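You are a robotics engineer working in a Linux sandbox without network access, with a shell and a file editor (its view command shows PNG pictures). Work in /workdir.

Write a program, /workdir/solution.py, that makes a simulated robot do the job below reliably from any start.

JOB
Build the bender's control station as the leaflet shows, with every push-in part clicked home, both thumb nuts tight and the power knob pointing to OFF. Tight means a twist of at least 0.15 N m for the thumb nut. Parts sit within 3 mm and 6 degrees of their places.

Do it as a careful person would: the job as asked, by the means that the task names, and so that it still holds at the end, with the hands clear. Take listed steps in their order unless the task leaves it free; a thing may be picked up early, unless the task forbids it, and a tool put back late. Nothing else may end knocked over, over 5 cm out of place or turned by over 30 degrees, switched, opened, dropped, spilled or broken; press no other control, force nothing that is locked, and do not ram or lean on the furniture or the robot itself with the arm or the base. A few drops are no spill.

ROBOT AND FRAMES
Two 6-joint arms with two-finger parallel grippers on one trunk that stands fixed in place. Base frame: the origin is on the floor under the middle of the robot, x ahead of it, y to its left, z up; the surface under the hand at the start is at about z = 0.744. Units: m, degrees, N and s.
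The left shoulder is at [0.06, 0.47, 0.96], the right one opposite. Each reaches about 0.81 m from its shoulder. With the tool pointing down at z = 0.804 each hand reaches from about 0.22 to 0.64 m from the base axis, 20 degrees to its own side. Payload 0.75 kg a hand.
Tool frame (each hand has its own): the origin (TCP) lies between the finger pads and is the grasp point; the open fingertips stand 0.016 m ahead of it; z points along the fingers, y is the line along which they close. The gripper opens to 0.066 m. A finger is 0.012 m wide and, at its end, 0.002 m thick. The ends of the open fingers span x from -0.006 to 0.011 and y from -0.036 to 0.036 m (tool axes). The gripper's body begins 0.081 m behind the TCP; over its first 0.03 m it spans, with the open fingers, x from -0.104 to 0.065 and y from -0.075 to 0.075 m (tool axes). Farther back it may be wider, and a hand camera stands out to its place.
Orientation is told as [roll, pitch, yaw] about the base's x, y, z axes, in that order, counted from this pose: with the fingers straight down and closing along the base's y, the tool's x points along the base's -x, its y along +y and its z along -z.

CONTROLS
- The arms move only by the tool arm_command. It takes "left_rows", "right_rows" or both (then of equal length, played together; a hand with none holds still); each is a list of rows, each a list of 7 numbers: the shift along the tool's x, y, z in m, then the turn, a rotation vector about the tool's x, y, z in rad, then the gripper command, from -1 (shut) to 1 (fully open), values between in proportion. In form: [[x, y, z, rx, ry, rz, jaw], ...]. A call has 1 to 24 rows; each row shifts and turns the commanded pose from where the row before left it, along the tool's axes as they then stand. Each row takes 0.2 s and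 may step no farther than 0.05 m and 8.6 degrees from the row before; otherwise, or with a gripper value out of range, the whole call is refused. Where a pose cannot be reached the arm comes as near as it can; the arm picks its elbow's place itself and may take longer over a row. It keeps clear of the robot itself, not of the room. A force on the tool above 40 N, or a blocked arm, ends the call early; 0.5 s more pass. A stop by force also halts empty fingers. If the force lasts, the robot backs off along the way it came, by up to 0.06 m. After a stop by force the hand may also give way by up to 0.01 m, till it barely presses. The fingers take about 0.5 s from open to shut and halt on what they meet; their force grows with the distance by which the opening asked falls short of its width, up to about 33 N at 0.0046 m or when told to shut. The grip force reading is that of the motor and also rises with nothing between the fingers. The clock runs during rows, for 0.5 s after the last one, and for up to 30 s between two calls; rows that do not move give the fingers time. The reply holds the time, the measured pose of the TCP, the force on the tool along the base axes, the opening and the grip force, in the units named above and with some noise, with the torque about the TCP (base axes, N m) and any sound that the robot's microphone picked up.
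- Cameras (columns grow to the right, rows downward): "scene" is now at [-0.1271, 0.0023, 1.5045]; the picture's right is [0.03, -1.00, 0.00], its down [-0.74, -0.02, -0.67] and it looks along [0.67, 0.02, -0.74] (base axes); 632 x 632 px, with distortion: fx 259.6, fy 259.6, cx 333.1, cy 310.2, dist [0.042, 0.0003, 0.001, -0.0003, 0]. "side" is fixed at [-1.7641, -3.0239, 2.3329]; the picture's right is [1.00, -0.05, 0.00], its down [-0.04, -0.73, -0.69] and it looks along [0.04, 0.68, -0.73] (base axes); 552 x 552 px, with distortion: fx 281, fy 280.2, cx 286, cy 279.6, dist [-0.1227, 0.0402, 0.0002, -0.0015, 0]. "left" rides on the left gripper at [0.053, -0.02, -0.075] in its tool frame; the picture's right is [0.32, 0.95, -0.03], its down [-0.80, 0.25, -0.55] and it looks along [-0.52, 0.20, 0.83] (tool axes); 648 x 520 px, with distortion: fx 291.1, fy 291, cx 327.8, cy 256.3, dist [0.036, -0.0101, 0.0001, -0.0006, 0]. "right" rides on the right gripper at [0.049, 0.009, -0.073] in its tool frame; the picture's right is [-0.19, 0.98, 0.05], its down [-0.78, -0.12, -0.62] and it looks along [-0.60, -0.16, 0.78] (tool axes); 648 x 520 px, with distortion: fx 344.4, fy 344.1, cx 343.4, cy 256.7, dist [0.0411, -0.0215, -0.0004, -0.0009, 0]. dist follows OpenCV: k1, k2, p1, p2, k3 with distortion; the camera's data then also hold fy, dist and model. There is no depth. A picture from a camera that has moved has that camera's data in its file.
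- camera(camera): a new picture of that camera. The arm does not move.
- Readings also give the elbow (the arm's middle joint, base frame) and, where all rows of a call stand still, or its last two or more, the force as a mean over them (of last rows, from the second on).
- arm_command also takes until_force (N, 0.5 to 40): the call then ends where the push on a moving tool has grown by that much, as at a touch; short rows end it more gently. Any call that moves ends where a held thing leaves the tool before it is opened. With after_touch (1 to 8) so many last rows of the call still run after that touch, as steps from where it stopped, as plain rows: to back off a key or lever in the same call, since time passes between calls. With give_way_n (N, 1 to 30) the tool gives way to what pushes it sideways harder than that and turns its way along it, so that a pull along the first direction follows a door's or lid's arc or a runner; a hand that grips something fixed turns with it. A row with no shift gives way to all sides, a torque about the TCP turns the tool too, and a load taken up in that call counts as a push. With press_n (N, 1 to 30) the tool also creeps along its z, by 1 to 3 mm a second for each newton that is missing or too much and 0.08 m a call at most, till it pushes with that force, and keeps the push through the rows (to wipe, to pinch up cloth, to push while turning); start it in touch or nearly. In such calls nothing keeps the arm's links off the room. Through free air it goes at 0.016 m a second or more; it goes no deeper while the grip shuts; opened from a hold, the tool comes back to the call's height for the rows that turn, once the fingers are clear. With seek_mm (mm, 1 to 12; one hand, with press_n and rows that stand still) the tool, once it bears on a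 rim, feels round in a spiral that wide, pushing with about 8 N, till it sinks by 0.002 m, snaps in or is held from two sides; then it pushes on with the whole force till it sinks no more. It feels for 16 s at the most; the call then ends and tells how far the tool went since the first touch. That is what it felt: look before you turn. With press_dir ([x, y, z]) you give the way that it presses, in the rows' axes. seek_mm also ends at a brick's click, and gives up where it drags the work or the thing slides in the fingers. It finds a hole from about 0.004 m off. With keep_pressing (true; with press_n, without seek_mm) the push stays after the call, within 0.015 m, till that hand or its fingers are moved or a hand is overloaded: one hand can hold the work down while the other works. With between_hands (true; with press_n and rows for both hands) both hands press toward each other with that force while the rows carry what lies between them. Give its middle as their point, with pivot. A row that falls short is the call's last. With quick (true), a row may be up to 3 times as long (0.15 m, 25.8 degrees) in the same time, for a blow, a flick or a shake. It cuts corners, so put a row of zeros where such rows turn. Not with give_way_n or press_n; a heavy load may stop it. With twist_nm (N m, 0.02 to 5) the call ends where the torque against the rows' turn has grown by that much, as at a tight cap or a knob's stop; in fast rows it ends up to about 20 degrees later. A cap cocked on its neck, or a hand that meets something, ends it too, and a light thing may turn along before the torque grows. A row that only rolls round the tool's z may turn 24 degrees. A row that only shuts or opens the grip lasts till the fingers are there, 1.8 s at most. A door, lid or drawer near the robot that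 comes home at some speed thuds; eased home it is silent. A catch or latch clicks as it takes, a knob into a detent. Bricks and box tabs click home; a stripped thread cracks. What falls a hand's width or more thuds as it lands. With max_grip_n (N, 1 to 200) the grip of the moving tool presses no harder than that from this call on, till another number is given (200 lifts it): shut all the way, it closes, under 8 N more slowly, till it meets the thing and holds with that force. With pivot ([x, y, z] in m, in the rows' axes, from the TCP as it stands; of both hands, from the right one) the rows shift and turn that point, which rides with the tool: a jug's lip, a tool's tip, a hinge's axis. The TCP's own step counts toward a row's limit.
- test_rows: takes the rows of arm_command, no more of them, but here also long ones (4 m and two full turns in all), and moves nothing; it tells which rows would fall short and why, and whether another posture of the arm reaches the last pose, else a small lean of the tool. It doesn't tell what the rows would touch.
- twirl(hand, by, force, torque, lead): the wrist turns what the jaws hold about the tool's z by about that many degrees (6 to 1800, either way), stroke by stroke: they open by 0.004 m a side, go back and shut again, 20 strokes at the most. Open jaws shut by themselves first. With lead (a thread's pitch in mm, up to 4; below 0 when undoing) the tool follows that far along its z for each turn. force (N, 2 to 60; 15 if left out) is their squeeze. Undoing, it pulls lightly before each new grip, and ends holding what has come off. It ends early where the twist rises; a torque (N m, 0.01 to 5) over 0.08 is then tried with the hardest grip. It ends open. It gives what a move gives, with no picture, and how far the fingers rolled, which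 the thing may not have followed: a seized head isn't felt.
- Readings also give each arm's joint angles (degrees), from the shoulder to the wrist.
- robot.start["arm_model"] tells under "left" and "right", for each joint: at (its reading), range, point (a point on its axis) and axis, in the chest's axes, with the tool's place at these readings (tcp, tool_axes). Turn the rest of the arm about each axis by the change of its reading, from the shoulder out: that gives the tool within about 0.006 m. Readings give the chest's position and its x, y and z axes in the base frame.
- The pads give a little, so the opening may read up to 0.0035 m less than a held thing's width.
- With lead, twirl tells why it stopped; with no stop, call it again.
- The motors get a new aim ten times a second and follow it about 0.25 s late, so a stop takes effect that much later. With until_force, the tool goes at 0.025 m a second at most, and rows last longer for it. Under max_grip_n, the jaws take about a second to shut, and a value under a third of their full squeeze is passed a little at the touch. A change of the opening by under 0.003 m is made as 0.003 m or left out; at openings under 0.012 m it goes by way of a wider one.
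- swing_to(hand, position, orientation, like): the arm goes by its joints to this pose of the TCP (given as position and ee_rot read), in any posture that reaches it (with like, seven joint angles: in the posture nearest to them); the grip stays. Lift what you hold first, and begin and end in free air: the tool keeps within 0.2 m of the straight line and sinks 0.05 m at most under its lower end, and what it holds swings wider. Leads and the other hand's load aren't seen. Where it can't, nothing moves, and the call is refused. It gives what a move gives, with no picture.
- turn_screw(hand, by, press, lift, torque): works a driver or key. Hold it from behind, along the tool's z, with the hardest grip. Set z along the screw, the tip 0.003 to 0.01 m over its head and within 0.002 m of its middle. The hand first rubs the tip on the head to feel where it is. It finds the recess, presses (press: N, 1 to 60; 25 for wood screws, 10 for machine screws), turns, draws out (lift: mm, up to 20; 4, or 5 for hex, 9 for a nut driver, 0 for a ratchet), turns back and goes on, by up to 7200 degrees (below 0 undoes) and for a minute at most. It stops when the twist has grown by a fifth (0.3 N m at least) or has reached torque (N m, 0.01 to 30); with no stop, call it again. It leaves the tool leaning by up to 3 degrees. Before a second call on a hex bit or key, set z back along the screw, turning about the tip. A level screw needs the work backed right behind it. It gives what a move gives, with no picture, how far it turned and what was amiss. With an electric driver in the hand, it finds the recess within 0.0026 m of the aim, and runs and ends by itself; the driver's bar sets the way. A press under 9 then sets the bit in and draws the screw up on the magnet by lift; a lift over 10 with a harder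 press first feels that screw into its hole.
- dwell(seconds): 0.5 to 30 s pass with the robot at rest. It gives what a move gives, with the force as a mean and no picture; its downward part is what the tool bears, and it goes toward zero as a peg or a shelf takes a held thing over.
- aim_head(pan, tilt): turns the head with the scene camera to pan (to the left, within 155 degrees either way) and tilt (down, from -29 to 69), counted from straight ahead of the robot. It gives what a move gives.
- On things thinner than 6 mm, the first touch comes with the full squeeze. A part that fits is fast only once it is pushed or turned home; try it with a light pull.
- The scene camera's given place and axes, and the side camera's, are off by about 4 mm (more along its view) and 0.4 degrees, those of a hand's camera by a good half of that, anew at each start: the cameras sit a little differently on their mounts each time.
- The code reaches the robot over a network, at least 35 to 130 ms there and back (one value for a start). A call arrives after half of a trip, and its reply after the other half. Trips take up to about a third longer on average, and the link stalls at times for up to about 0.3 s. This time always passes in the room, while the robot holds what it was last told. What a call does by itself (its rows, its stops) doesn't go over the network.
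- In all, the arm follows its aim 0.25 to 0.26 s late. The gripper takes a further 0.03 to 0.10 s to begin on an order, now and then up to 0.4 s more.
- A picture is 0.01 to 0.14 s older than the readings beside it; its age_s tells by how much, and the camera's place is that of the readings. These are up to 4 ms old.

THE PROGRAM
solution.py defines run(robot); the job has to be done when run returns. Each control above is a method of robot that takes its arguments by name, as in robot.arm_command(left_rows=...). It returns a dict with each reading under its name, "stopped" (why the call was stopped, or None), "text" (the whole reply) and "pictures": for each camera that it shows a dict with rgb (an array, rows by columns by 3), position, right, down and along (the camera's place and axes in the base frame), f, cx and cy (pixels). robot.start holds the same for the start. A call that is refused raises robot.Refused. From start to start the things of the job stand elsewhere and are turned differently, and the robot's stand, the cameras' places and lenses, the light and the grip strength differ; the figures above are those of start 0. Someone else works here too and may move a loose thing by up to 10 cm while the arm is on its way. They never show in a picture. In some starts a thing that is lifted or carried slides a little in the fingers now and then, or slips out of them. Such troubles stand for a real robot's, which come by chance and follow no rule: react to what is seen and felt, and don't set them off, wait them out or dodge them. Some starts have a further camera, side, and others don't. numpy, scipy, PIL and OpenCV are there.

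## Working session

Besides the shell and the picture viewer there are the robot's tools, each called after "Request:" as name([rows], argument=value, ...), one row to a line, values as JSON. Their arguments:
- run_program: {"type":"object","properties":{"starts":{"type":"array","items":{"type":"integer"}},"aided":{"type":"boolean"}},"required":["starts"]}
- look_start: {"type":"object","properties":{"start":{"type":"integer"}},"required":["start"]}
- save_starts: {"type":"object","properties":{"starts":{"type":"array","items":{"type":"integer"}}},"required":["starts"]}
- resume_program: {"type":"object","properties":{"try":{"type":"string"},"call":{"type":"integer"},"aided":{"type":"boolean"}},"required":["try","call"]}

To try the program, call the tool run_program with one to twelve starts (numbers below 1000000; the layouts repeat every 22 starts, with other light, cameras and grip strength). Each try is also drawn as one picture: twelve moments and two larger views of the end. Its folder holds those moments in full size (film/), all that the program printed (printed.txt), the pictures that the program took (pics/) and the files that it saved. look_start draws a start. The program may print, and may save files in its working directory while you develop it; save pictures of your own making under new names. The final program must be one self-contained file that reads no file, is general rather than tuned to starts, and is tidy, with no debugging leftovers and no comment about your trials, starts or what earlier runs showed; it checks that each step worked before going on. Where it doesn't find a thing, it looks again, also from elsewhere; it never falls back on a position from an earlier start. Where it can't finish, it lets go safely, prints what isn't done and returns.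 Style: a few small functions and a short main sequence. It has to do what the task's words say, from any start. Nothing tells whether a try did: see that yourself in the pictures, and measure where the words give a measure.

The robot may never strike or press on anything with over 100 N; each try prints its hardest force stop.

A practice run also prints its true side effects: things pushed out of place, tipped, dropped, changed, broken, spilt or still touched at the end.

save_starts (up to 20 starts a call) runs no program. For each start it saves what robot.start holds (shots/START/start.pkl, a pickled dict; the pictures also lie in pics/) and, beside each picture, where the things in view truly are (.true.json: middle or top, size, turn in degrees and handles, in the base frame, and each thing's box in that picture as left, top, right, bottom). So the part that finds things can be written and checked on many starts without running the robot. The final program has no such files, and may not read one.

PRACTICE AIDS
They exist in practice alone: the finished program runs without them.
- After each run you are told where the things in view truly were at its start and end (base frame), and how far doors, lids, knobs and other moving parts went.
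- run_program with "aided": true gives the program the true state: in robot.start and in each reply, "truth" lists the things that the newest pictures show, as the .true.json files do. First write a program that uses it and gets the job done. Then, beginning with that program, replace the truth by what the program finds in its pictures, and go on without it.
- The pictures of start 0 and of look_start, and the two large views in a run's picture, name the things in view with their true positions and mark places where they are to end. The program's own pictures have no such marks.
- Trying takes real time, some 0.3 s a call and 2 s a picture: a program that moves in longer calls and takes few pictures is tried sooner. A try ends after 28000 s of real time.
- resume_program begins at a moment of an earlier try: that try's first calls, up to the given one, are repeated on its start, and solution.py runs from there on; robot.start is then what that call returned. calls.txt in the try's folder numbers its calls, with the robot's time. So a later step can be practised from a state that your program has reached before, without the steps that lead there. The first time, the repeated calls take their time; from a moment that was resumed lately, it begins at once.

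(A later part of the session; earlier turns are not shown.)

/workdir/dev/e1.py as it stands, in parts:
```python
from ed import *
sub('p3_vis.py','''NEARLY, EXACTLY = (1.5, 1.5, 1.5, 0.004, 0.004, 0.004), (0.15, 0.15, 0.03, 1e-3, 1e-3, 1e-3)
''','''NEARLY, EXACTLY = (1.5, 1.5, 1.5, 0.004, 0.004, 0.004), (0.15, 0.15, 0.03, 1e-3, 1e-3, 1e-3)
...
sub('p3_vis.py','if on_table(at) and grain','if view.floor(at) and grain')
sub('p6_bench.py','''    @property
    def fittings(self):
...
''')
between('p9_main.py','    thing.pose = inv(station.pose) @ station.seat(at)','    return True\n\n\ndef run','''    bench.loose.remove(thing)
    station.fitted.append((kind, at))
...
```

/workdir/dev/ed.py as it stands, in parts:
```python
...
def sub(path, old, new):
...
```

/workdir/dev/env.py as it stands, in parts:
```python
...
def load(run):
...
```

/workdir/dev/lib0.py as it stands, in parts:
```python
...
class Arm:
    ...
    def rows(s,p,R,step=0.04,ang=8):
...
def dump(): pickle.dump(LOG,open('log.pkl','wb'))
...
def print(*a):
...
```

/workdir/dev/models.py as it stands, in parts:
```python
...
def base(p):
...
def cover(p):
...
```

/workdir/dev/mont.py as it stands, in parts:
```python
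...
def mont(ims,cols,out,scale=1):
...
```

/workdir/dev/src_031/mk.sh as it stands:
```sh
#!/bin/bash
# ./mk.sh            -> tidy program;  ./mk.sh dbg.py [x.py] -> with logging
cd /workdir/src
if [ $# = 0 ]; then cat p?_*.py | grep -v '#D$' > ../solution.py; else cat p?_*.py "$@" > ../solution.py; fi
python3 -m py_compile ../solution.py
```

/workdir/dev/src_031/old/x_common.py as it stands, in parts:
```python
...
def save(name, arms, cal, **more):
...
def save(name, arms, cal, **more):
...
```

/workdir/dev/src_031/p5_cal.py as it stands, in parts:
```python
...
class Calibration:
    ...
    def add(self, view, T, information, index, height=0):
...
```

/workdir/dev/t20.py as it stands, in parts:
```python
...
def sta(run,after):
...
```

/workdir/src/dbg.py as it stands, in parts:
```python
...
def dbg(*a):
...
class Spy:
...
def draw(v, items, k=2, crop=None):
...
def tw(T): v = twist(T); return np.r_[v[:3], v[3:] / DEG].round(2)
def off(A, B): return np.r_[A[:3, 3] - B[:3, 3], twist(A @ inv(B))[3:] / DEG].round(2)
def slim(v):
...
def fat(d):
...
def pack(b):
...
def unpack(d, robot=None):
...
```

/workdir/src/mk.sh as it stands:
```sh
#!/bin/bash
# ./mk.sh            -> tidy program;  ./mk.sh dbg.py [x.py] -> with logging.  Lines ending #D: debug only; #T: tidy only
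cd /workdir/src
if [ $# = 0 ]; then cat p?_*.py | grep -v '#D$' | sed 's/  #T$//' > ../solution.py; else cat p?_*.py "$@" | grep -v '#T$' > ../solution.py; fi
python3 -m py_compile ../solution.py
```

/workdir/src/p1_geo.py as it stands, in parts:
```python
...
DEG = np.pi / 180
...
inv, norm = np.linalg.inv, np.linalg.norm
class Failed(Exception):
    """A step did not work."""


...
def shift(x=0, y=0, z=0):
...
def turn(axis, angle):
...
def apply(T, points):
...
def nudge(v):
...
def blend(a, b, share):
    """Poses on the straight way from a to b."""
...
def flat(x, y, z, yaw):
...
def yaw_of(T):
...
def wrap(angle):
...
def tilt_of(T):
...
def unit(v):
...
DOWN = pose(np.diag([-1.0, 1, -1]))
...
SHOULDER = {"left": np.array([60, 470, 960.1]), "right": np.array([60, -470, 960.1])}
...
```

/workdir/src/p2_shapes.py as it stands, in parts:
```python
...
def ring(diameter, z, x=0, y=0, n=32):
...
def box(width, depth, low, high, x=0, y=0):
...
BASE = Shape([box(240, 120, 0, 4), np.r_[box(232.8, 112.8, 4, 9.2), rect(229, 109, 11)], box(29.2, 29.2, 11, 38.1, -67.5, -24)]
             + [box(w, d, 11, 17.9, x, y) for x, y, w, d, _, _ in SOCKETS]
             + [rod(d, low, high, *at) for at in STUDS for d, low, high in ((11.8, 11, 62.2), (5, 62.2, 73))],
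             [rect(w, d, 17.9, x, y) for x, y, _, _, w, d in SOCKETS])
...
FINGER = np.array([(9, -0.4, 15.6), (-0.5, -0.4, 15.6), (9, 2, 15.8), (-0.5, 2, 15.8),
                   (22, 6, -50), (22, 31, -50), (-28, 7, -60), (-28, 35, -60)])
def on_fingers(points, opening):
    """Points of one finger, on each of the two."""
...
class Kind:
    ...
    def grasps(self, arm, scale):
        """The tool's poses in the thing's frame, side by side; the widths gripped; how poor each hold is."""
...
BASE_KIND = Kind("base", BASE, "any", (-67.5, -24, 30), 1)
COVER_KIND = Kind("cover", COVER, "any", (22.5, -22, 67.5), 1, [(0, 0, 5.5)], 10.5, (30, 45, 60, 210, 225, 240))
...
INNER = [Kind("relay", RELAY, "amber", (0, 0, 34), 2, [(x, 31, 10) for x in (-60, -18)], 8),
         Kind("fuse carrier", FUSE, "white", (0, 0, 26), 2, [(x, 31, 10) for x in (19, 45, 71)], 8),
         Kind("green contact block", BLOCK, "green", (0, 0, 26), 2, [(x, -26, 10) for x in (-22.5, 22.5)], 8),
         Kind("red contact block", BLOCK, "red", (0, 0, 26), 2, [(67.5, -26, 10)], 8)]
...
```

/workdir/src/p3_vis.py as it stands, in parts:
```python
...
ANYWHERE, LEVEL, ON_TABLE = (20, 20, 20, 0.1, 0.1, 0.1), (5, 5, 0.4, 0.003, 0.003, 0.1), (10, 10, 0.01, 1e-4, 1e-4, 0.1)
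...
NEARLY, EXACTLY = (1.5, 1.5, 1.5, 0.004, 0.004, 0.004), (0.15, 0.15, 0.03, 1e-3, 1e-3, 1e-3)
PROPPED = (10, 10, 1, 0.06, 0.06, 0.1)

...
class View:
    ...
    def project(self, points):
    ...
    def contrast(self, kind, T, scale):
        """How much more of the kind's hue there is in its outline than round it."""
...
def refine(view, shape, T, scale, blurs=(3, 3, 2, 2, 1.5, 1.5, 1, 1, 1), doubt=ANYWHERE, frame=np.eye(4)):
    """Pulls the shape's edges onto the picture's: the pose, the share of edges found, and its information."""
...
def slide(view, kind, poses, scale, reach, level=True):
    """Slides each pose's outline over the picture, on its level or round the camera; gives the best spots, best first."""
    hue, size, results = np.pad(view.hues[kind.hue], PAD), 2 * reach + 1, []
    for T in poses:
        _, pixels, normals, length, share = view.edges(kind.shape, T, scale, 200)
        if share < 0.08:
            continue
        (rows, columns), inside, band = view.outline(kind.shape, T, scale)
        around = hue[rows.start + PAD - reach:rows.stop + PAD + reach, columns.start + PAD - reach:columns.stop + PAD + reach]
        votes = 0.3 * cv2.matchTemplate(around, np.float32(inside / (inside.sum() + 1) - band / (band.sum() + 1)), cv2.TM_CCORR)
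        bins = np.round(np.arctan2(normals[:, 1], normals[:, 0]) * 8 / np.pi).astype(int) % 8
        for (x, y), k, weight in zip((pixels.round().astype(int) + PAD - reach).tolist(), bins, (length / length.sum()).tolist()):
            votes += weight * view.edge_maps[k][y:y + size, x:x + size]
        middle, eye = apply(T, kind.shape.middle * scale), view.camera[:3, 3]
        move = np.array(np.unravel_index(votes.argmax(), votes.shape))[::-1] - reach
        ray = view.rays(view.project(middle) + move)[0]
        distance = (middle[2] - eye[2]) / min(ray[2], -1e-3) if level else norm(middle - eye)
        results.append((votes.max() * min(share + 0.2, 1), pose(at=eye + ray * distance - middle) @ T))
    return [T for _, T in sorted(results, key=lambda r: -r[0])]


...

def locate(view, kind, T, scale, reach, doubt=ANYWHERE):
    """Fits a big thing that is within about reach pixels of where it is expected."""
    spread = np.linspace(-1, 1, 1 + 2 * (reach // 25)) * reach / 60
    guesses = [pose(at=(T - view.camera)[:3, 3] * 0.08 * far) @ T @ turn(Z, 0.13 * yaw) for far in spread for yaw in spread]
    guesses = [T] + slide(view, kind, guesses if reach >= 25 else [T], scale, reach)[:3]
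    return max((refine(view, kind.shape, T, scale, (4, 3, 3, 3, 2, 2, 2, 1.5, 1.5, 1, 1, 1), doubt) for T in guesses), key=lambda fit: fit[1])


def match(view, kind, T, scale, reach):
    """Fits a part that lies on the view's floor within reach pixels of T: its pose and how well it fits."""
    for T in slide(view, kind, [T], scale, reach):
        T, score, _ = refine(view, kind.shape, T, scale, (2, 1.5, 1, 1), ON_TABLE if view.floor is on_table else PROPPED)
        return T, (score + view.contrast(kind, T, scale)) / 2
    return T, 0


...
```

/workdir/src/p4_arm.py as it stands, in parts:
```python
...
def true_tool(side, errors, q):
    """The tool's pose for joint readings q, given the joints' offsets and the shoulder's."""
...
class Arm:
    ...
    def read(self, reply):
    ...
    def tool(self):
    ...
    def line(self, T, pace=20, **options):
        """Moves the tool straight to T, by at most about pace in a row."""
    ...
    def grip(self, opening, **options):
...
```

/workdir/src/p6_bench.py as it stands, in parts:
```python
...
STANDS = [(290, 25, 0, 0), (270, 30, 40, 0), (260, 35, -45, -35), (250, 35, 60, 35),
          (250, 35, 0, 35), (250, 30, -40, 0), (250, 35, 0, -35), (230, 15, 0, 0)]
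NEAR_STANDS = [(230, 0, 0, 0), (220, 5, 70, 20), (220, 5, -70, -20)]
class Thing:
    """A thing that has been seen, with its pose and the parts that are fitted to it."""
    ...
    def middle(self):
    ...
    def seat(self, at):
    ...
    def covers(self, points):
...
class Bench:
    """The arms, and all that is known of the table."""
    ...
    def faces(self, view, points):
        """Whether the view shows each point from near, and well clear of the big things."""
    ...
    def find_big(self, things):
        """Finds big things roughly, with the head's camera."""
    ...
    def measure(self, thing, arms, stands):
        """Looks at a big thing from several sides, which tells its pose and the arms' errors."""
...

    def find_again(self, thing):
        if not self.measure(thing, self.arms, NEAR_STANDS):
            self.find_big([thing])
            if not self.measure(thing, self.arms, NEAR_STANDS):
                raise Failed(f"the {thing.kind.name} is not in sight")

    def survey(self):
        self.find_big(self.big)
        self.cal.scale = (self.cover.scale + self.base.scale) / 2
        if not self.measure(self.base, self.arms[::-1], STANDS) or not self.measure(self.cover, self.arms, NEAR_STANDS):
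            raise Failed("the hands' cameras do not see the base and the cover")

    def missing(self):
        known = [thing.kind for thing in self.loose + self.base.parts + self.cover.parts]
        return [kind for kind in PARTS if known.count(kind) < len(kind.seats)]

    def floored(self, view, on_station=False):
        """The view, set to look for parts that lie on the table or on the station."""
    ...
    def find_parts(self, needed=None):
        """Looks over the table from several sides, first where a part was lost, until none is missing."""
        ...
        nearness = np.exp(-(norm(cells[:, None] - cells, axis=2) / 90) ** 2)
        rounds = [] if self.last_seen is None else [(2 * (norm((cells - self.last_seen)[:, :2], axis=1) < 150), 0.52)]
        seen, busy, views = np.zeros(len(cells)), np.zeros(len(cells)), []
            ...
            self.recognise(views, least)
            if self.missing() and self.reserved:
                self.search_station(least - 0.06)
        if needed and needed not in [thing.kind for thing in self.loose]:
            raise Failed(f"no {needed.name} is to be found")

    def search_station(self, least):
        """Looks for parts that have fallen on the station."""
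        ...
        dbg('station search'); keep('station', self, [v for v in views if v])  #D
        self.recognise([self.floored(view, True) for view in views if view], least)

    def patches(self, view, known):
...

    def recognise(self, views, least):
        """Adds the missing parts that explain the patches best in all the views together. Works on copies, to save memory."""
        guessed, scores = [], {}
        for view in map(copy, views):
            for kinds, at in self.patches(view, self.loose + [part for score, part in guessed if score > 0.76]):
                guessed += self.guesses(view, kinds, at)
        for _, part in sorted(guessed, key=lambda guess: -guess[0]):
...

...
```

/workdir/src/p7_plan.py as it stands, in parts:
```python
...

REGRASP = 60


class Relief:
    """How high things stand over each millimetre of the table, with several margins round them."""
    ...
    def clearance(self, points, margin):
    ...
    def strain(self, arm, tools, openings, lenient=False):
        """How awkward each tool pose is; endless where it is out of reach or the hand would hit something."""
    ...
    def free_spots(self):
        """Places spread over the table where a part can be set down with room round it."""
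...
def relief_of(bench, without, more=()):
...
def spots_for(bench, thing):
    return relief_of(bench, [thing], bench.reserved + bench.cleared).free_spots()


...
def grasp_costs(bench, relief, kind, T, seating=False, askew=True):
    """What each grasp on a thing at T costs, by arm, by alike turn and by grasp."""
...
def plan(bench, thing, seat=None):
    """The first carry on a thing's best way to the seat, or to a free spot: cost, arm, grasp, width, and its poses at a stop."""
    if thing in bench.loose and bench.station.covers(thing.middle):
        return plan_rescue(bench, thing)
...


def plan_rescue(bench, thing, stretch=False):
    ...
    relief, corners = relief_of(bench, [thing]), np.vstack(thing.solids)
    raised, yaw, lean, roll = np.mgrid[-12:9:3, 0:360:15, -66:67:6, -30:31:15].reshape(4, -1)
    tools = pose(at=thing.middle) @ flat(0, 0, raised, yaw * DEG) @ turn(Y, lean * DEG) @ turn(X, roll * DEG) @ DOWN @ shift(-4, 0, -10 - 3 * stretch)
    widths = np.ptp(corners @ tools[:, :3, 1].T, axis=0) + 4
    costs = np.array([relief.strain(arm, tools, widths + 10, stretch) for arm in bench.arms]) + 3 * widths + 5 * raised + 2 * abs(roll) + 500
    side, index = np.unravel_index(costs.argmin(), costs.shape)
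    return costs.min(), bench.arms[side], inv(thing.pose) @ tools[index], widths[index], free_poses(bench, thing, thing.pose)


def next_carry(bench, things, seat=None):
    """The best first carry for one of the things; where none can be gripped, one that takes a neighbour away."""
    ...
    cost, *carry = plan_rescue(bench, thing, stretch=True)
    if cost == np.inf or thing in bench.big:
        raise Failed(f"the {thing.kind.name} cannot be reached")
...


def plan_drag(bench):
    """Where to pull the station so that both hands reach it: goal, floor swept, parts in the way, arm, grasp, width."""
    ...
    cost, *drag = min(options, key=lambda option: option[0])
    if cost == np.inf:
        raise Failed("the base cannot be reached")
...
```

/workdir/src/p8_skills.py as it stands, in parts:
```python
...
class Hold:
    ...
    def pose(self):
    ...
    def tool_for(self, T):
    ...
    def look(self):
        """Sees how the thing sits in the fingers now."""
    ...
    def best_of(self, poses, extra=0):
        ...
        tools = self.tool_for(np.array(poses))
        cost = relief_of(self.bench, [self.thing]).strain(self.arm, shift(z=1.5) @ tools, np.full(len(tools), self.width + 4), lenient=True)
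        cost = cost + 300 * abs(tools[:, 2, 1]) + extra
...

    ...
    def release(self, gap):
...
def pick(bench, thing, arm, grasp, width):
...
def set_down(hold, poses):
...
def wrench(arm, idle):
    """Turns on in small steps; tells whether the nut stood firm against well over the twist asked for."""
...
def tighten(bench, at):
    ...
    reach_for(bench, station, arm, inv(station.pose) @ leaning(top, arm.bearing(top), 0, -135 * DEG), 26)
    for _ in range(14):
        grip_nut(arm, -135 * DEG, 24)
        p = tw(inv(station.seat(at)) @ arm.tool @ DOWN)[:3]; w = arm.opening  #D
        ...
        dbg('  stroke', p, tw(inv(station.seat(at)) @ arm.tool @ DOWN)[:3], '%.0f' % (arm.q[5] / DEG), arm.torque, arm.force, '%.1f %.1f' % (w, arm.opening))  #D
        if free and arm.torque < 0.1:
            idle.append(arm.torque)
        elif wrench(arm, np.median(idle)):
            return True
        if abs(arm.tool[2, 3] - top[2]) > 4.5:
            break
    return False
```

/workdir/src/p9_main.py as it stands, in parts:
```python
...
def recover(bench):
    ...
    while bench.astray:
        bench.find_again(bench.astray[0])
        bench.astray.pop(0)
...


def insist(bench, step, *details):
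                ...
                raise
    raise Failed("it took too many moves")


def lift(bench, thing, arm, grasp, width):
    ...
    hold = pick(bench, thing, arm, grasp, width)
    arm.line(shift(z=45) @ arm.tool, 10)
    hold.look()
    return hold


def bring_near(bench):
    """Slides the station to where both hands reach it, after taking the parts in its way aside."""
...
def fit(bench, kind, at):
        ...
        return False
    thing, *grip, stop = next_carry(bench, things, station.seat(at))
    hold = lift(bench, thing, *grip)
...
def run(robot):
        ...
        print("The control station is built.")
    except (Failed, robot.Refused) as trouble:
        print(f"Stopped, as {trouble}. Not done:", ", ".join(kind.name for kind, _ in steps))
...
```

View /workdir/v/a.png

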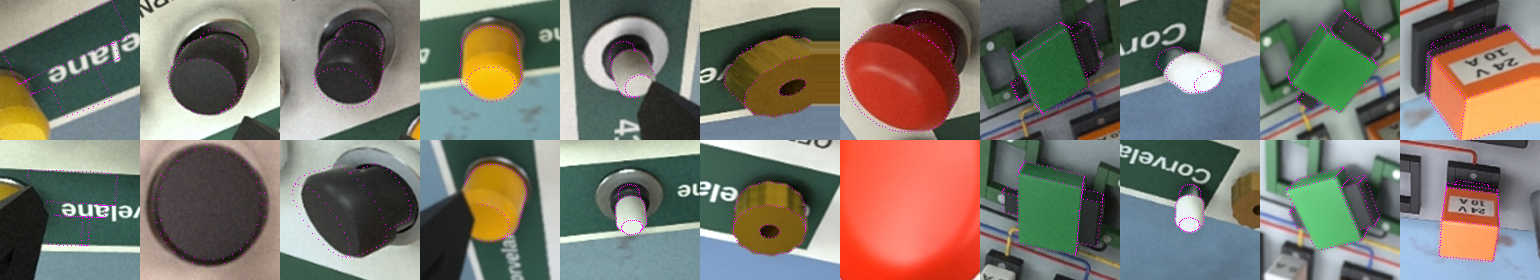

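```bash
cd /workdir/dev; cat > e.py <<'EOF'
from ed import *
sub('p1_geo.py', '''    """A step did not work."""
''', '''    """A step did not work, but may when it is tried again."""


class Hopeless(Exception):
    """The job cannot be finished."""
''')
sub('p3_vis.py', "PROPPED = (10, 10, 1, 0.06, 0.06, 0.1)", "PROPPED = (1.5, 1.5, 1.5, 0.1, 0.1, 0.1)")
sub('p3_vis.py', '''    for T in slide(view, kind, [T], scale, reach):
        T, score, _ = refine(view, kind.shape, T, scale, (2, 1.5, 1, 1), ON_TABLE if view.floor is on_table else PROPPED)
        return T, (score + view.contrast(kind, T, scale)) / 2
''', '''    doubt, share = (ON_TABLE, 0.5) if view.floor is on_table else (PROPPED, 0.25)
    for T in slide(view, kind, [T], scale, reach):
        T, score, _ = refine(view, kind.shape, T, scale, (2, 1.5, 1, 1), doubt)
        return T, (1 - share) * score + share * view.contrast(kind, T, scale)
''')
sub('p6_bench.py', "< 150), 0.52)]", "< 150), 0.5)]")
sub('p6_bench.py', '''            if self.missing() and self.reserved:
                self.search_station(least - 0.06)
''', '''            if self.missing() and (rounds or needed):
                self.search_station(least + 0.02)
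''')
sub('p6_bench.py', '''raise Failed(f"no {needed.name} is to be found")''', '''raise Hopeless(f"no {needed.name} is to be found")''')
sub('p6_bench.py', '''        self.recognise([self.floored(view, True) for view in views if view], least)
''', '''        self.recognise([self.floored(view, True) for view in views if view], least, self.near_seats())

    def near_seats(self):
        """The missing parts as they would stand in their empty seats or beside them."""
        station, sides = self.station, [(0, 0, 1), (0, 0, 7), *ring(40, 3, n=6)]
        return [Thing(kind, station.seat(np.add(at, side)), station.scale) for kind in self.missing()
                for at, side in product(kind.seats, sides) if (kind, at) not in station.fitted and (kind in INNER) == (station is self.base)]
''')
sub('p6_bench.py', '''    def recognise(self, views, least):''', '''    def recognise(self, views, least, likely=()):''')
sub('p6_bench.py', "        guessed, scores = [], {}\n", "        guessed, scores = [], {part: [] for part in likely}\n")
sub('p6_bench.py', '''        for view in map(copy, views):
            for part in scores:
''', '''        for blur, view, part in product((6, 4, 2), views, scores):
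            if view.floor is not on_table and self.faces(view, part.middle)[0]:
                part.pose = refine(view, part.kind.shape, part.pose, part.scale, (blur, blur), PROPPED)[0]
        for view in map(copy, views):
            for part in scores:
''')
sub('p7_plan.py', "    return relief_of(bench, [thing], bench.reserved + bench.cleared).free_spots()", "    return relief_of(bench, [thing], bench.reserved + bench.cleared + [apply(bench.station.pose, ELBOW_ROOM)]).free_spots()")
sub('p7_plan.py', "REGRASP = 60\n", "REGRASP, ELBOW_ROOM = 60, box(305, 185, 0, 9)\n")
sub('p7_plan.py', '''axis=0) + 4
    costs = np.array([relief.strain(arm, tools, widths + 10, stretch) for arm in bench.arms]) + 3 * widths + 5 * raised + 2 * abs(roll) + 500
''', '''axis=0) + 2
    between = relief.clearance(apply(tools, np.vstack([on_fingers(FINGER[:4], gap) for gap in range(0, 25, 6)]).reshape(-1, 3)), 1)
    poor = np.where(between > 2, 500 + 3 * widths + 3 * abs(raised + 3) + 2 * abs(roll), np.inf)
    costs = np.array([relief.strain(arm, tools, widths + 10, stretch) for arm in bench.arms]) + poor
''')
sub('p7_plan.py', "np.mgrid[-12:9:3,", "np.mgrid[-6:13:2,")
between('p7_plan.py', "def plan_drag(bench):", None, '''def plan_drag(bench, thing, goals):
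    """The best way to pull a big thing to one of the priced goals: goal, floor swept, parts in the way, arm, grasp, width."""
    moved, options = [thing, bench.base] if thing is bench.station else [thing], []
    others = np.vstack([apply(big.pose, big.kind.shape.points * big.scale) for big in bench.big if big not in moved])
    for goal, price in goals:
        way = blend(thing.pose, goal, np.linspace(0, 1, 7))
        swept = list(apply(way, box(260, 140, 0, 9) * thing.scale)) + [apply(goal, ELBOW_ROOM)]
        floor = Relief(swept, bench.cal.table)
        in_way = [part for part in bench.loose if floor.clearance(np.vstack(part.solids), 7) < -4]
        relief = relief_of(bench, in_way + moved)
        costs = np.max([grasp_costs(bench, relief, thing.kind, T) for T in way], 0).reshape(2, -1)
        side, grasp = np.unravel_index(costs.argmin(), costs.shape)
        tools, widths, _ = thing.kind.grasps(bench.arms[side], round(thing.scale, 2))
        price += costs.min() + 20 * len(in_way) + 200 * (floor.clearance(others, 1) < -4)
        options.append((price, goal, swept, in_way, bench.arms[side], tools[grasp], widths[grasp]))
    cost, *best = min(options, key=lambda option: option[0])
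    if cost == np.inf:
        raise Failed(f"the {thing.kind.name} cannot be reached")
    return best
''')
sub('p7_plan.py', "    if cost == np.inf or thing in bench.big:", "    if cost == np.inf:")
between('p9_main.py', "def bring_near(bench):", "    thing, *grip, stop = next_carry(bench, things, station.seat(at))", '''def drag(bench, big, goals):
    """Slides a big thing toward one of the goals, or first takes a part out of its way."""
    goal, bench.reserved, in_way, *grip = plan_drag(bench, big, goals)
    dbg('DRAG', big.kind.name, tw(goal), [p.kind.name for p in in_way], grip[0].side, tw(grip[1] @ DOWN))  #D
    if in_way:
        thing, *grip, stop = next_carry(bench, in_way)
        return set_down(lift(bench, thing, *grip), stop)
    hold = pick(bench, big, *grip)
    bench.hold, bench.astray, bench.reserved = None, [big], []
    for T in blend(big.pose, goal, np.arange(1, 5) / 4):
        hold.arm.line(hold.tool_for(T), 10, touching=True)
        dbg('  drag', off(hold.pose, T), hold.arm.force, hold.arm.opening)  #D
    hold.arm.line(shift(*(goal - hold.pose)[:2, 3].clip(-20, 20)) @ hold.tool_for(goal), 5, touching=True)
    hold.release(16)


def fit(bench, kind, at):
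    """Makes the next move toward having a thing of the kind in the seat; tells whether it sits there."""
    station, things = bench.station, [thing for thing in bench.loose + [bench.cover] if thing.kind is kind]
    if not things:
        return bench.find_parts(kind)
    if goals := handy_places(station):
        return drag(bench, station, goals)
    if kind is COVER_KIND and plan(bench, bench.cover, station.seat(at))[0] == np.inf:
        return drag(bench, bench.cover, nearer_places(bench.cover))
''')
sub('p7_plan.py', "def plan_drag(", '''def handy_places(station):
    """Priced places where both hands reach the station; none if it stands well already."""
    if norm(station.pose[:2, 3] - (335, 0)) < 62 and abs(wrap(yaw_of(station.pose) + np.pi / 2)) < 30 * DEG:
        return []
    return [(flat(x, y, station.pose[2, 3], -np.pi / 2), (x + abs(y)) / 2) for x, y in product((315, 335, 355), (-35, 0, 35))]


def nearer_places(thing):
    """Priced places a little way off, the cheaper the nearer they are to an easy reach."""
    places = [shift(*at) @ thing.pose @ turn(Z, yaw * DEG) for at in ring(140, 0, n=12) for yaw in (-15, 15)]
    return [(T, abs(min(norm((T[:3, 3] - at)[:2]) for at in SHOULDER.values()) - 450)) for T in places]


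def plan_drag(''')
sub('p9_main.py', '''                raise
    raise Failed("it took too many moves")''', '''                raise Hopeless(trouble) from None
    raise Hopeless("it took too many moves")''')
sub('p9_main.py', "    except (Failed, robot.Refused) as trouble:", "    except (Failed, Hopeless, robot.Refused) as trouble:")
sub('p9_main.py', '''    arm.line(shift(z=45) @ arm.tool, 10)
''', '''    arm.line(shift(z=45) @ arm.tool, 10)
    dbg(' lifted', thing.kind.name, arm.force)  #D
''')
sub('p8_skills.py', "shift(z=1.5) @ tools", "shift(z=3) @ tools")
sub('p8_skills.py', '''        if free and arm.torque < 0.1:
            idle.append(arm.torque)
        elif wrench(arm, np.median(idle)):
            return True
        if abs(arm.tool[2, 3] - top[2]) > 4.5:
            break
''', '''        if stroke and norm(arm.tool[:3, 3] - top) > 3.5:
            break
        if free and arm.torque < 0.1:
            idle.append(arm.torque)
        elif wrench(arm, np.median(idle)):
            return True
''')
sub('p8_skills.py', "    for _ in range(14):\n", "    for stroke in range(14):\n")
EOF
python3 e.py; cat > t21.py <<'EOF'
__name__='x'; exec(open('/workdir/dev/t20.py').read())
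import copy as _c; copy=_c.copy
CASES=[('041_start88',2787,'knob 270,27,831'),('041_start89',2099,'blk 309,-30,829'),('041_start95',1727,'blk 285,-25,815'),('041_start97',1536,'lens 353,18,827'),('041_start88',1386,'bulb 348,-32,824'),('041_start91',1062,'nut 343,76,819'),('041_start91',1717,'stop 294,-71,828'),('041_start95',825,'g 294,-5,761'),('041_start95',1438,'bulb 348,72,810'),('041_start97',910,'g 305,0,771'),('041_start98',555,'relay 343,26,780'),('041_start93',683,'none'),('041_start90',414,'none'),('041_start88',493,'none')]
for run,after,tag in CASES[int(sys.argv[1])::2]:
    b,V=sta(run,after); L=[]; dbg=lambda *a:L.append(a); n=len(b.loose); t=time.time()
    b.recognise(V,.52,b.near_seats()); print(tag,'%.0fs'%(time.time()-t),*[(a[0][7:],a[2],a[3]) for a in L[:2]],end=' ')
    if len(b.loose)>n:
        k=b.loose[-1]; c,arm,g,w,st=plan(b,k); T=k.pose@g; print('cost %.0f w %.0f'%(c,w),arm.side,'pad',(apply(T,(4,0,10))-k.middle).round(),'lean %.0f'%(180-tilt_of(T)/DEG),end='')
    print()
if sys.argv[1]=='0':
    b=unpack(pickle.load(open('/workdir/runs/041_start90/c965.pkl','rb'))); goal,_,way,arm,g,w=plan_drag(b,b.cover,nearer_places(b.cover)); print(tw(goal),[p.kind.name for p in way],tw(g@DOWN)); b.cover.pose=goal; print(plan(b,b.cover,b.base.seat((0,0,5.5)))[0])
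EOF
python3 t21.py 0 > /tmp/a & python3 t21.py 1 > /tmp/b; wait; cat /tmp/a /tmp/b | sed 's/  */ /g; s/array//g'
```

```text
knob 270,27,831 31s ('0.44', ([351., 3., 818.]), 'tilt 130') 
blk 285,-25,815 9s ('0.64', ([285., -26., 817.]), 'tilt 30') cost 581 w 24 right pad [ 0. -0. 0.] lean 0
bulb 348,-32,824 5s ('0.54', ([349., -32., 823.]), 'tilt 3') cost 571 w 15 right pad [0. 0. 6.] lean 0
stop 294,-71,828 5s ('0.70', ([293., -71., 832.]), 'tilt 19') cost 619 w 39 right pad [ 0. 0. -2.] lean 0
bulb 348,72,810 5s ('0.61', ([347., 72., 810.]), 'tilt 4') ('0.42', ([336., 3., 814.]), 'tilt 17') cost 546 w 14 left pad [-0. 0. -2.] lean 0
relay 343,26,780 10s ('0.74', ([342., 22., 783.]), 'tilt 0') ('0.43', ([326., -38., 785.]), 'tilt 10') cost 578 w 25 left pad [-0. 0. -4.] lean 0
none 5s 
[646.94 203.44 744.85 0. 0. -84.43] [] [ 17.75 -30.31 79.9 43.81 18.15 -129.07]
27.853331604898756
blk 309,-30,829 9s ('0.61', ([307., -30., 828.]), 'tilt 26') cost 595 w 27 left pad [ 0. -0. 2.] lean 0
lens 353,18,827 3s ('0.72', ([352., 17., 829.]), 'tilt 1') cost 627 w 27 left pad [-0. 0. 12.] lean 0
nut 343,76,819 4s ('0.75', ([346., 74., 819.]), 'tilt 1') cost 591 w 27 left pad [-0. 0. 0.] lean 0
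g 294,-5,761 10s ('0.59', ([293., -1., 762.]), 'tilt 84') cost 611 w 32 right pad [ 0. -0. -2.] lean 12
g 305,0,771 10s ('0.56', ([304., -1., 773.]), 'tilt 93') cost 622 w 31 left pad [0. 0. 2.] lean 12
none 10s 
none 9s ('0.46', ([335., -51., 774.]), 'tilt 4') ('0.44', ([353., -77., 772.]), 'tilt 1') 
```

```bash
cd /workdir/dev; cat > e.py <<'EOF'
from ed import *
sub('p7_plan.py', "    if thing in bench.loose and bench.station.covers(thing.middle):", "    if bench.station.covers(thing.middle) and tilt_of(thing.pose) > 0.15:")
sub('p6_bench.py', "*ring(40, 3, n=6)]", "*ring(44, 3, n=8)]")
EOF
python3 e.py; cat > t22.py <<'EOF'
exec(open('/workdir/dev/env.py').read())
E=[]
for r in sorted(glob.glob('/workdir/runs/03[589]_*')+glob.glob('/workdir/runs/041_*')):
    f=max(glob.glob(r+'/c*.pkl'),key=lambda f:int(f.split('/c')[-1][:-4])); b=unpack(pickle.load(open(f,'rb')))
    for a in b.arms: E.append(np.r_[a.errors[:6]/DEG,a.errors[6:9]]); 
    if r.endswith('89'): print(E[-1])
E=np.array(E); print(E.std(0),abs(E).max(0)); np.save('/tmp/E.npy',E)
EOF
python3 t22.py; cat > ../src/x1.py <<'EOF'
def run(robot):
    robot = Spy(robot); b = Bench(robot); V = []; look = b.look_at
    def spy(*a):
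        v = look(*a)
        if v: V.append((slim(v), b.base.pose, b.cover.pose, b.cal.scale))
        return v
    b.look_at = spy; b.survey(); pickle.dump((pack(b), V), open('survey.pkl', 'wb'))
EOF
cd ../src; ./mk.sh dbg.py x1.py
```

```text
[ 1.78  0.58 -0.36 -3.43 -3.71  0.67 -0.89  1.84  1.36]
[0.82 0.35 0.31 2.57 1.42 2.25 0.55 1.56 0.58] [2.04 0.76 0.81 6.65 3.85 5.74 1.34 2.81 1.71]
```

Request:
run_program(starts=[89], aided=true)

```text
start 89: the program ran to its end; ended at 135 s after 69 calls; force stops 0; side effects: none; picture: runs/042_start89/film.png
truly, at the start (base frame, m): control station base middle [0.448, 0.147, 0.78], turned -79.0 degrees; control station cover middle [0.508, 0.462, 0.778], turned -87.0 degrees; plug-in relay middle [0.552, -0.142, 0.763], turned -60.0 degrees; plug-in relay middle [0.623, -0.101, 0.763], turned -89.0 degrees; fuse carrier middle [0.533, -0.055, 0.757], turned -53.0 degrees; fuse carrier middle [0.415, -0.032, 0.757], turned 108.0 degrees; fuse carrier middle [0.703, -0.219, 0.757], turned 5.0 degrees; green contact block middle [0.572, -0.086, 0.761], turned 105.0 degrees; green contact block middle [0.638, -0.184, 0.761], turned 35.0 degrees; red contact block middle [0.372, -0.07, 0.761], turned -106.0 degrees; green button cap middle [0.47, -0.203, 0.752], turned -64.0 degrees; black button cap middle [0.518, -0.111, 0.752], turned -89.0 degrees; stop button cap middle [0.435, -0.095, 0.757], turned -64.0 degrees; power knob middle [0.57, 0.009, 0.756], turned -100.0 degrees; pilot bulb middle [0.374, 0.375, 0.752], turned -71.0 degrees; lamp lens middle [0.249, 0.48, 0.753], turned -86.0 degrees
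truly, at the end (base frame, m): control station base middle [0.448, 0.147, 0.78], turned -79.0 degrees; control station cover middle [0.508, 0.462, 0.778], turned -87.0 degrees; plug-in relay middle [0.552, -0.142, 0.763], turned -60.0 degrees; plug-in relay middle [0.623, -0.101, 0.763], turned -89.0 degrees; fuse carrier middle [0.533, -0.055, 0.757], turned -53.0 degrees; fuse carrier middle [0.415, -0.032, 0.757], turned 108.0 degrees; fuse carrier middle [0.703, -0.219, 0.757], turned 5.0 degrees; green contact block middle [0.572, -0.086, 0.761], turned 105.0 degrees; green contact block middle [0.638, -0.184, 0.761], turned 35.0 degrees; red contact block middle [0.372, -0.07, 0.761], turned -106.0 degrees; green button cap middle [0.47, -0.203, 0.752], turned -64.0 degrees; black button cap middle [0.518, -0.111, 0.752], turned -89.0 degrees; stop button cap middle [0.435, -0.095, 0.757], turned -64.0 degrees; power knob middle [0.57, 0.009, 0.756], turned -100.0 degrees; lamp lens middle [0.249, 0.48, 0.753], turned -86.0 degrees; thumb nut middle [0.364, 0.341, 0.749], turned -52.0 degrees
```

```bash
cd /workdir/dev; grep measure ../runs/042_start89/dbg.txt | sed 's/.*score \([0-9.]*\).*/\1/' | tr '\n' ' '; cat > t23.py <<'EOF'
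exec(open('/workdir/dev/env.py').read())
from copy import copy
d,V=pickle.load(open('/workdir/runs/042_start89/survey.pkl','rb')); b0=unpack(d)
b=unpack(pickle.load(open('/workdir/runs/041_start89/c1614.pkl','rb')))
for dv,Tb,Tc,sc in V[:16:3]:
    v=fat(dv); a=b.arms[v.side=='right']; u0=v.project(apply(Tb,BASE.middle)); w=copy(v); w.camera=true_tool(a.side,a.errors,v.q)@nudge(a.errors[12:])@a.mount
    print(v.side,(w.project(apply(b0.base.pose,BASE.middle))-u0).round(),u0.round(), '%.2f'%locate(w,BASE_KIND,b0.base.pose,b0.cal.scale,12)[1])
EOF
python3 t23.py
```

```text
0.21 0.23 0.27 0.29 0.31 0.30 0.22 0.19 0.77 0.74 0.78 0.80 0.79 0.81 0.75 0.79 0.83 0.84 0.85 right [-24. -41.] [285. 155.] 0.69
right [-19. -23.] [281. 151.] 0.69
right [-58. -21.] [284. 152.] 0.68
left [-0. -4.] [343. 217.] 0.74
left [ 0. -0.] [342. 219.] 0.79
left [-1. -1.] [342. 219.] 0.79
```

```bash
cd /workdir/dev; cat > t23.py <<'EOF'
exec(open('/workdir/dev/env.py').read())
from copy import copy
d,V=pickle.load(open('/workdir/runs/042_start89/survey.pkl','rb')); b0=unpack(d)
b=unpack(pickle.load(open('/workdir/runs/041_start89/c1614.pkl','rb'))); ims=[]
for dv,Tb,Tc,sc in V[:8:3]:
    v=fat(dv); a=b.arms[1]; w=copy(v); w.camera=true_tool(a.side,a.errors,v.q)@nudge(a.errors[12:])@a.mount
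    Tt=v.camera@inv(w.camera)@locate(w,BASE_KIND,b0.base.pose,b0.cal.scale,12)[0]; print('true',off(Tt,Tb), 'dist ratio %.3f'%(norm((Tt-v.camera)[:3,3])/norm((Tb-v.camera)[:3,3])))
    spread = np.linspace(-1, 1, 7) * 75 / 60
    G = [pose(at=(Tb - v.camera)[:3, 3] * 0.08 * far) @ Tb @ turn(Z, 0.13 * yaw) for far in spread for yaw in spread]
    S=slide(v,BASE_KIND,G,sc,75); print([int(norm(v.project(T[:3,3])-v.project(Tt[:3,3]))) for T in S[:25]])
    ims.append(draw(v,[(BASE,S[0],sc)],1)[:380])
mont(ims,3,'/workdir/v/a.png',.8)
EOF
python3 t23.py
```

```text
true [-10.3  -29.33 -17.56  -1.87   4.33  -1.28] dist ratio 0.988
[3, 1, 4, 5, 6, 7, 32, 19, 58, 5, 6, 29, 9, 33, 52, 50, 49, 57, 5, 20, 10, 28, 11, 34, 22]
true [-13.52 -16.39  -5.37  -0.22   4.66   0.4 ] dist ratio 0.972
[2, 0, 2, 3, 4, 5, 2, 2, 4, 7, 22, 20, 5, 6, 13, 5, 5, 0, 27, 26, 19, 15, 6, 20, 10]
true [ -1.74 -36.49 -19.41  -2.51   3.7   -2.57] dist ratio 1.032
[10, 5, 7, 3, 1, 7, 8, 7, 11, 11, 6, 10, 3, 17, 12, 6, 13, 16, 11, 9, 1, 28, 9, 12, 17]
```

View /workdir/v/a.png

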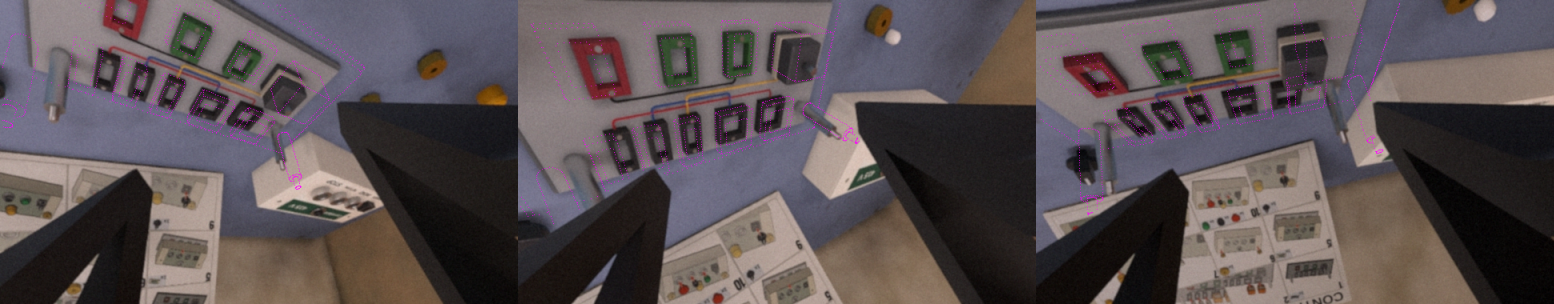

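```bash
cd /workdir/dev; grep -n "level=False\|, False)" ../src/p?_*.py; cp ../src/p3_vis.py /tmp/p3_old.py; cat > e.py <<'EOF'
from ed import *
sub('p3_vis.py', '''        distance = (middle[2] - eye[2]) / min(ray[2], -1e-3) if level else norm(middle - eye)
        results.append((votes.max() * min(share + 0.2, 1), pose(at=eye + ray * distance - middle) @ T))
''', '''        along = pose(at=eye + ray * (middle[2] - eye[2]) / min(ray[2], -1e-3) - middle)
        around = nudge(np.r_[eye, np.cross(unit(middle - eye), ray)]) @ pose(at=-eye)
        results.append((votes.max() * min(share + 0.2, 1), (along if level else around) @ T))
''')
sub('p3_vis.py', '''        around = hue[rows.start''', '''        patch = hue[rows.start''')
sub('p3_vis.py', '''cv2.matchTemplate(around,''', '''cv2.matchTemplate(patch,''')
between('p3_vis.py', "def locate(", "def match(", '''def variants(view, T, count):
    """Poses like T, a little nearer or farther and a little turned."""
    spread = range(-count, count + 1)
    return [pose(at=(T - view.camera)[:3, 3] * 0.033 * far) @ T @ turn(Z, 3 * DEG * yaw) for far in spread for yaw in spread]


def locate(view, kind, T, scale, reach, doubt=ANYWHERE):
    """Fits a big thing that is within about reach pixels of where it is expected."""
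    near = [T]
    if reach > 20:
        rough = [guess for level in (True, False) for guess in slide(view, kind, variants(view, T, reach // 20), scale, reach, level)[:1]]
        near = [variant for guess in rough for variant in variants(view, guess, reach // 25)]
    guesses = [T] + slide(view, kind, near, scale, min(reach, 12))[:4]
    return max((refine(view, kind.shape, T, scale, (4, 3, 3, 3, 2, 2, 2, 1.5, 1.5, 1, 1, 1), doubt) for T in guesses), key=lambda fit: fit[1])


''')
between('p6_bench.py', "        self.find_big(self.big)\n        self.cal.scale", "    def missing(self):", '''        """Finds the big things, and has both arms learn their errors from them."""
        self.find_big(self.big)
        self.cal.scale = (self.cover.scale + self.base.scale) / 2
        for thing in self.base, self.base, self.cover:
            if arms := [arm for arm in self.arms[::-1] if len(self.cal.sightings[arm]) < 5]:
                self.find_closely(thing, arms, STANDS)
        self.find_closely(self.cover, self.arms, NEAR_STANDS)

''')
between('p6_bench.py', "    def find_again(self, thing):", "    def survey(self):", '''    def find_closely(self, thing, arms, stands):
        if not self.measure(thing, arms, stands):
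            self.find_big([thing])
            if not self.measure(thing, arms, stands):
                raise Failed(f"the {thing.kind.name} is not in sight")

''')
sub('p9_main.py', "bench.find_again(bench.astray[0])", "bench.find_closely(bench.astray[0], bench.arms, NEAR_STANDS)")
EOF
python3 e.py; cat > t23.py <<'EOF'
exec(open('/workdir/dev/env.py').read())
if sys.argv[1]=='old': exec(open('/tmp/p3_old.py').read())
from copy import copy
d,V=pickle.load(open('/workdir/runs/042_start89/survey.pkl','rb')); b0=unpack(d)
b=unpack(pickle.load(open('/workdir/runs/041_start89/c1614.pkl','rb'))); rng=np.random.default_rng(0); t=time.time()
print(sys.argv[1],*['%.2f'%locate(fat(dv),BASE_KIND,Tb,sc,75)[1] for dv,Tb,Tc,sc in V[:8]], '%.1fs'%((time.time()-t)/8))
for k in range(8):
    e=np.r_[rng.normal(0,1.3,6)*[1,.4,.4,2.6,2,2.3]*DEG,np.zeros(12)]; G=shift(*rng.normal(0,7,3))@b0.base.pose@turn(Z,rng.normal()*1.5*DEG); S=[]
    for dv,*_ in V[k%2:16:2]:
        v=fat(dv); a=b.arms[v.side=='right']; v.camera=true_tool(a.side,a.errors+e,v.q)@a.mount; S.append(locate(v,BASE_KIND,G,1.08+rng.normal()*.02,75)[1])
    print(sum(s>.58 for s in S),end=' ')
print()
EOF
python3 t23.py old > /tmp/a & python3 t23.py new > /tmp/b; wait; cat /tmp/a /tmp/b
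```

```text
old 0.21 0.23 0.27 0.29 0.31 0.30 0.22 0.19 1.5s
8 2 2 5 4 8 4 0 
new 0.69 0.72 0.35 0.69 0.33 0.37 0.68 0.69 3.0s
8 8 5 8 8 8 6 8 
```

```bash
cd /workdir/src && ls -la && wc -l p*.py && cat mk.sh && ./mk.sh dbg.py && wc -l ../solution.py && df -h /workdir
```

```text
total 132
drwxr-xr-x  3 agent agent  4096 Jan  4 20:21 .
drwxr-xr-x 10 agent agent  4096 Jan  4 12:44 ..
-rw-r--r--  1 agent agent  5052 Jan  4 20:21 dbg.py
-rwxr-xr-x  1 agent agent   330 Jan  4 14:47 mk.sh
drwxr-xr-x  2 agent agent  4096 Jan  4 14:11 old
-rw-r--r--  1 agent agent  4160 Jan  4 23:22 p1_geo.py
-rw-r--r--  1 agent agent 10453 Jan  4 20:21 p2_shapes.py
-rw-r--r--  1 agent agent 14858 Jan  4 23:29 p3_vis.py
-rw-r--r--  1 agent agent  7530 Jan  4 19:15 p4_arm.py
-rw-r--r--  1 agent agent  2616 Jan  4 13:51 p5_cal.py
-rw-r--r--  1 agent agent 15953 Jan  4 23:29 p6_bench.py
-rw-r--r--  1 agent agent 10779 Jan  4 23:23 p7_plan.py
-rw-r--r--  1 agent agent 12603 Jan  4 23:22 p8_skills.py
-rw-r--r--  1 agent agent  4570 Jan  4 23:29 p9_main.py
-rw-r--r--  1 agent agent   297 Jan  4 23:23 x1.py
-rw-r--r--  1 agent agent  1676 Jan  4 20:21 x2.py
  126 p1_geo.py
  175 p2_shapes.py
  255 p3_vis.py
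  154 p4_arm.py
   51 p5_cal.py
  272 p6_bench.py
  176 p7_plan.py
  282 p8_skills.py
  116 p9_main.py
 1607 total
#!/bin/bash
# ./mk.sh            -> tidy program;  ./mk.sh dbg.py [x.py] -> with logging.  Lines ending #D: debug only; #T: tidy only
cd /workdir/src
if [ $# = 0 ]; then cat p?_*.py | grep -v '#D$' | sed 's/  #T$//' > ../solution.py; else cat p?_*.py "$@" | grep -v '#T$' > ../solution.py; fi
python3 -m py_compile ../solution.py
1674 ../solution.py
Filesystem      Size  Used Avail Use% Mounted on
/dev/vda        252G   24G   58G  30% /
```

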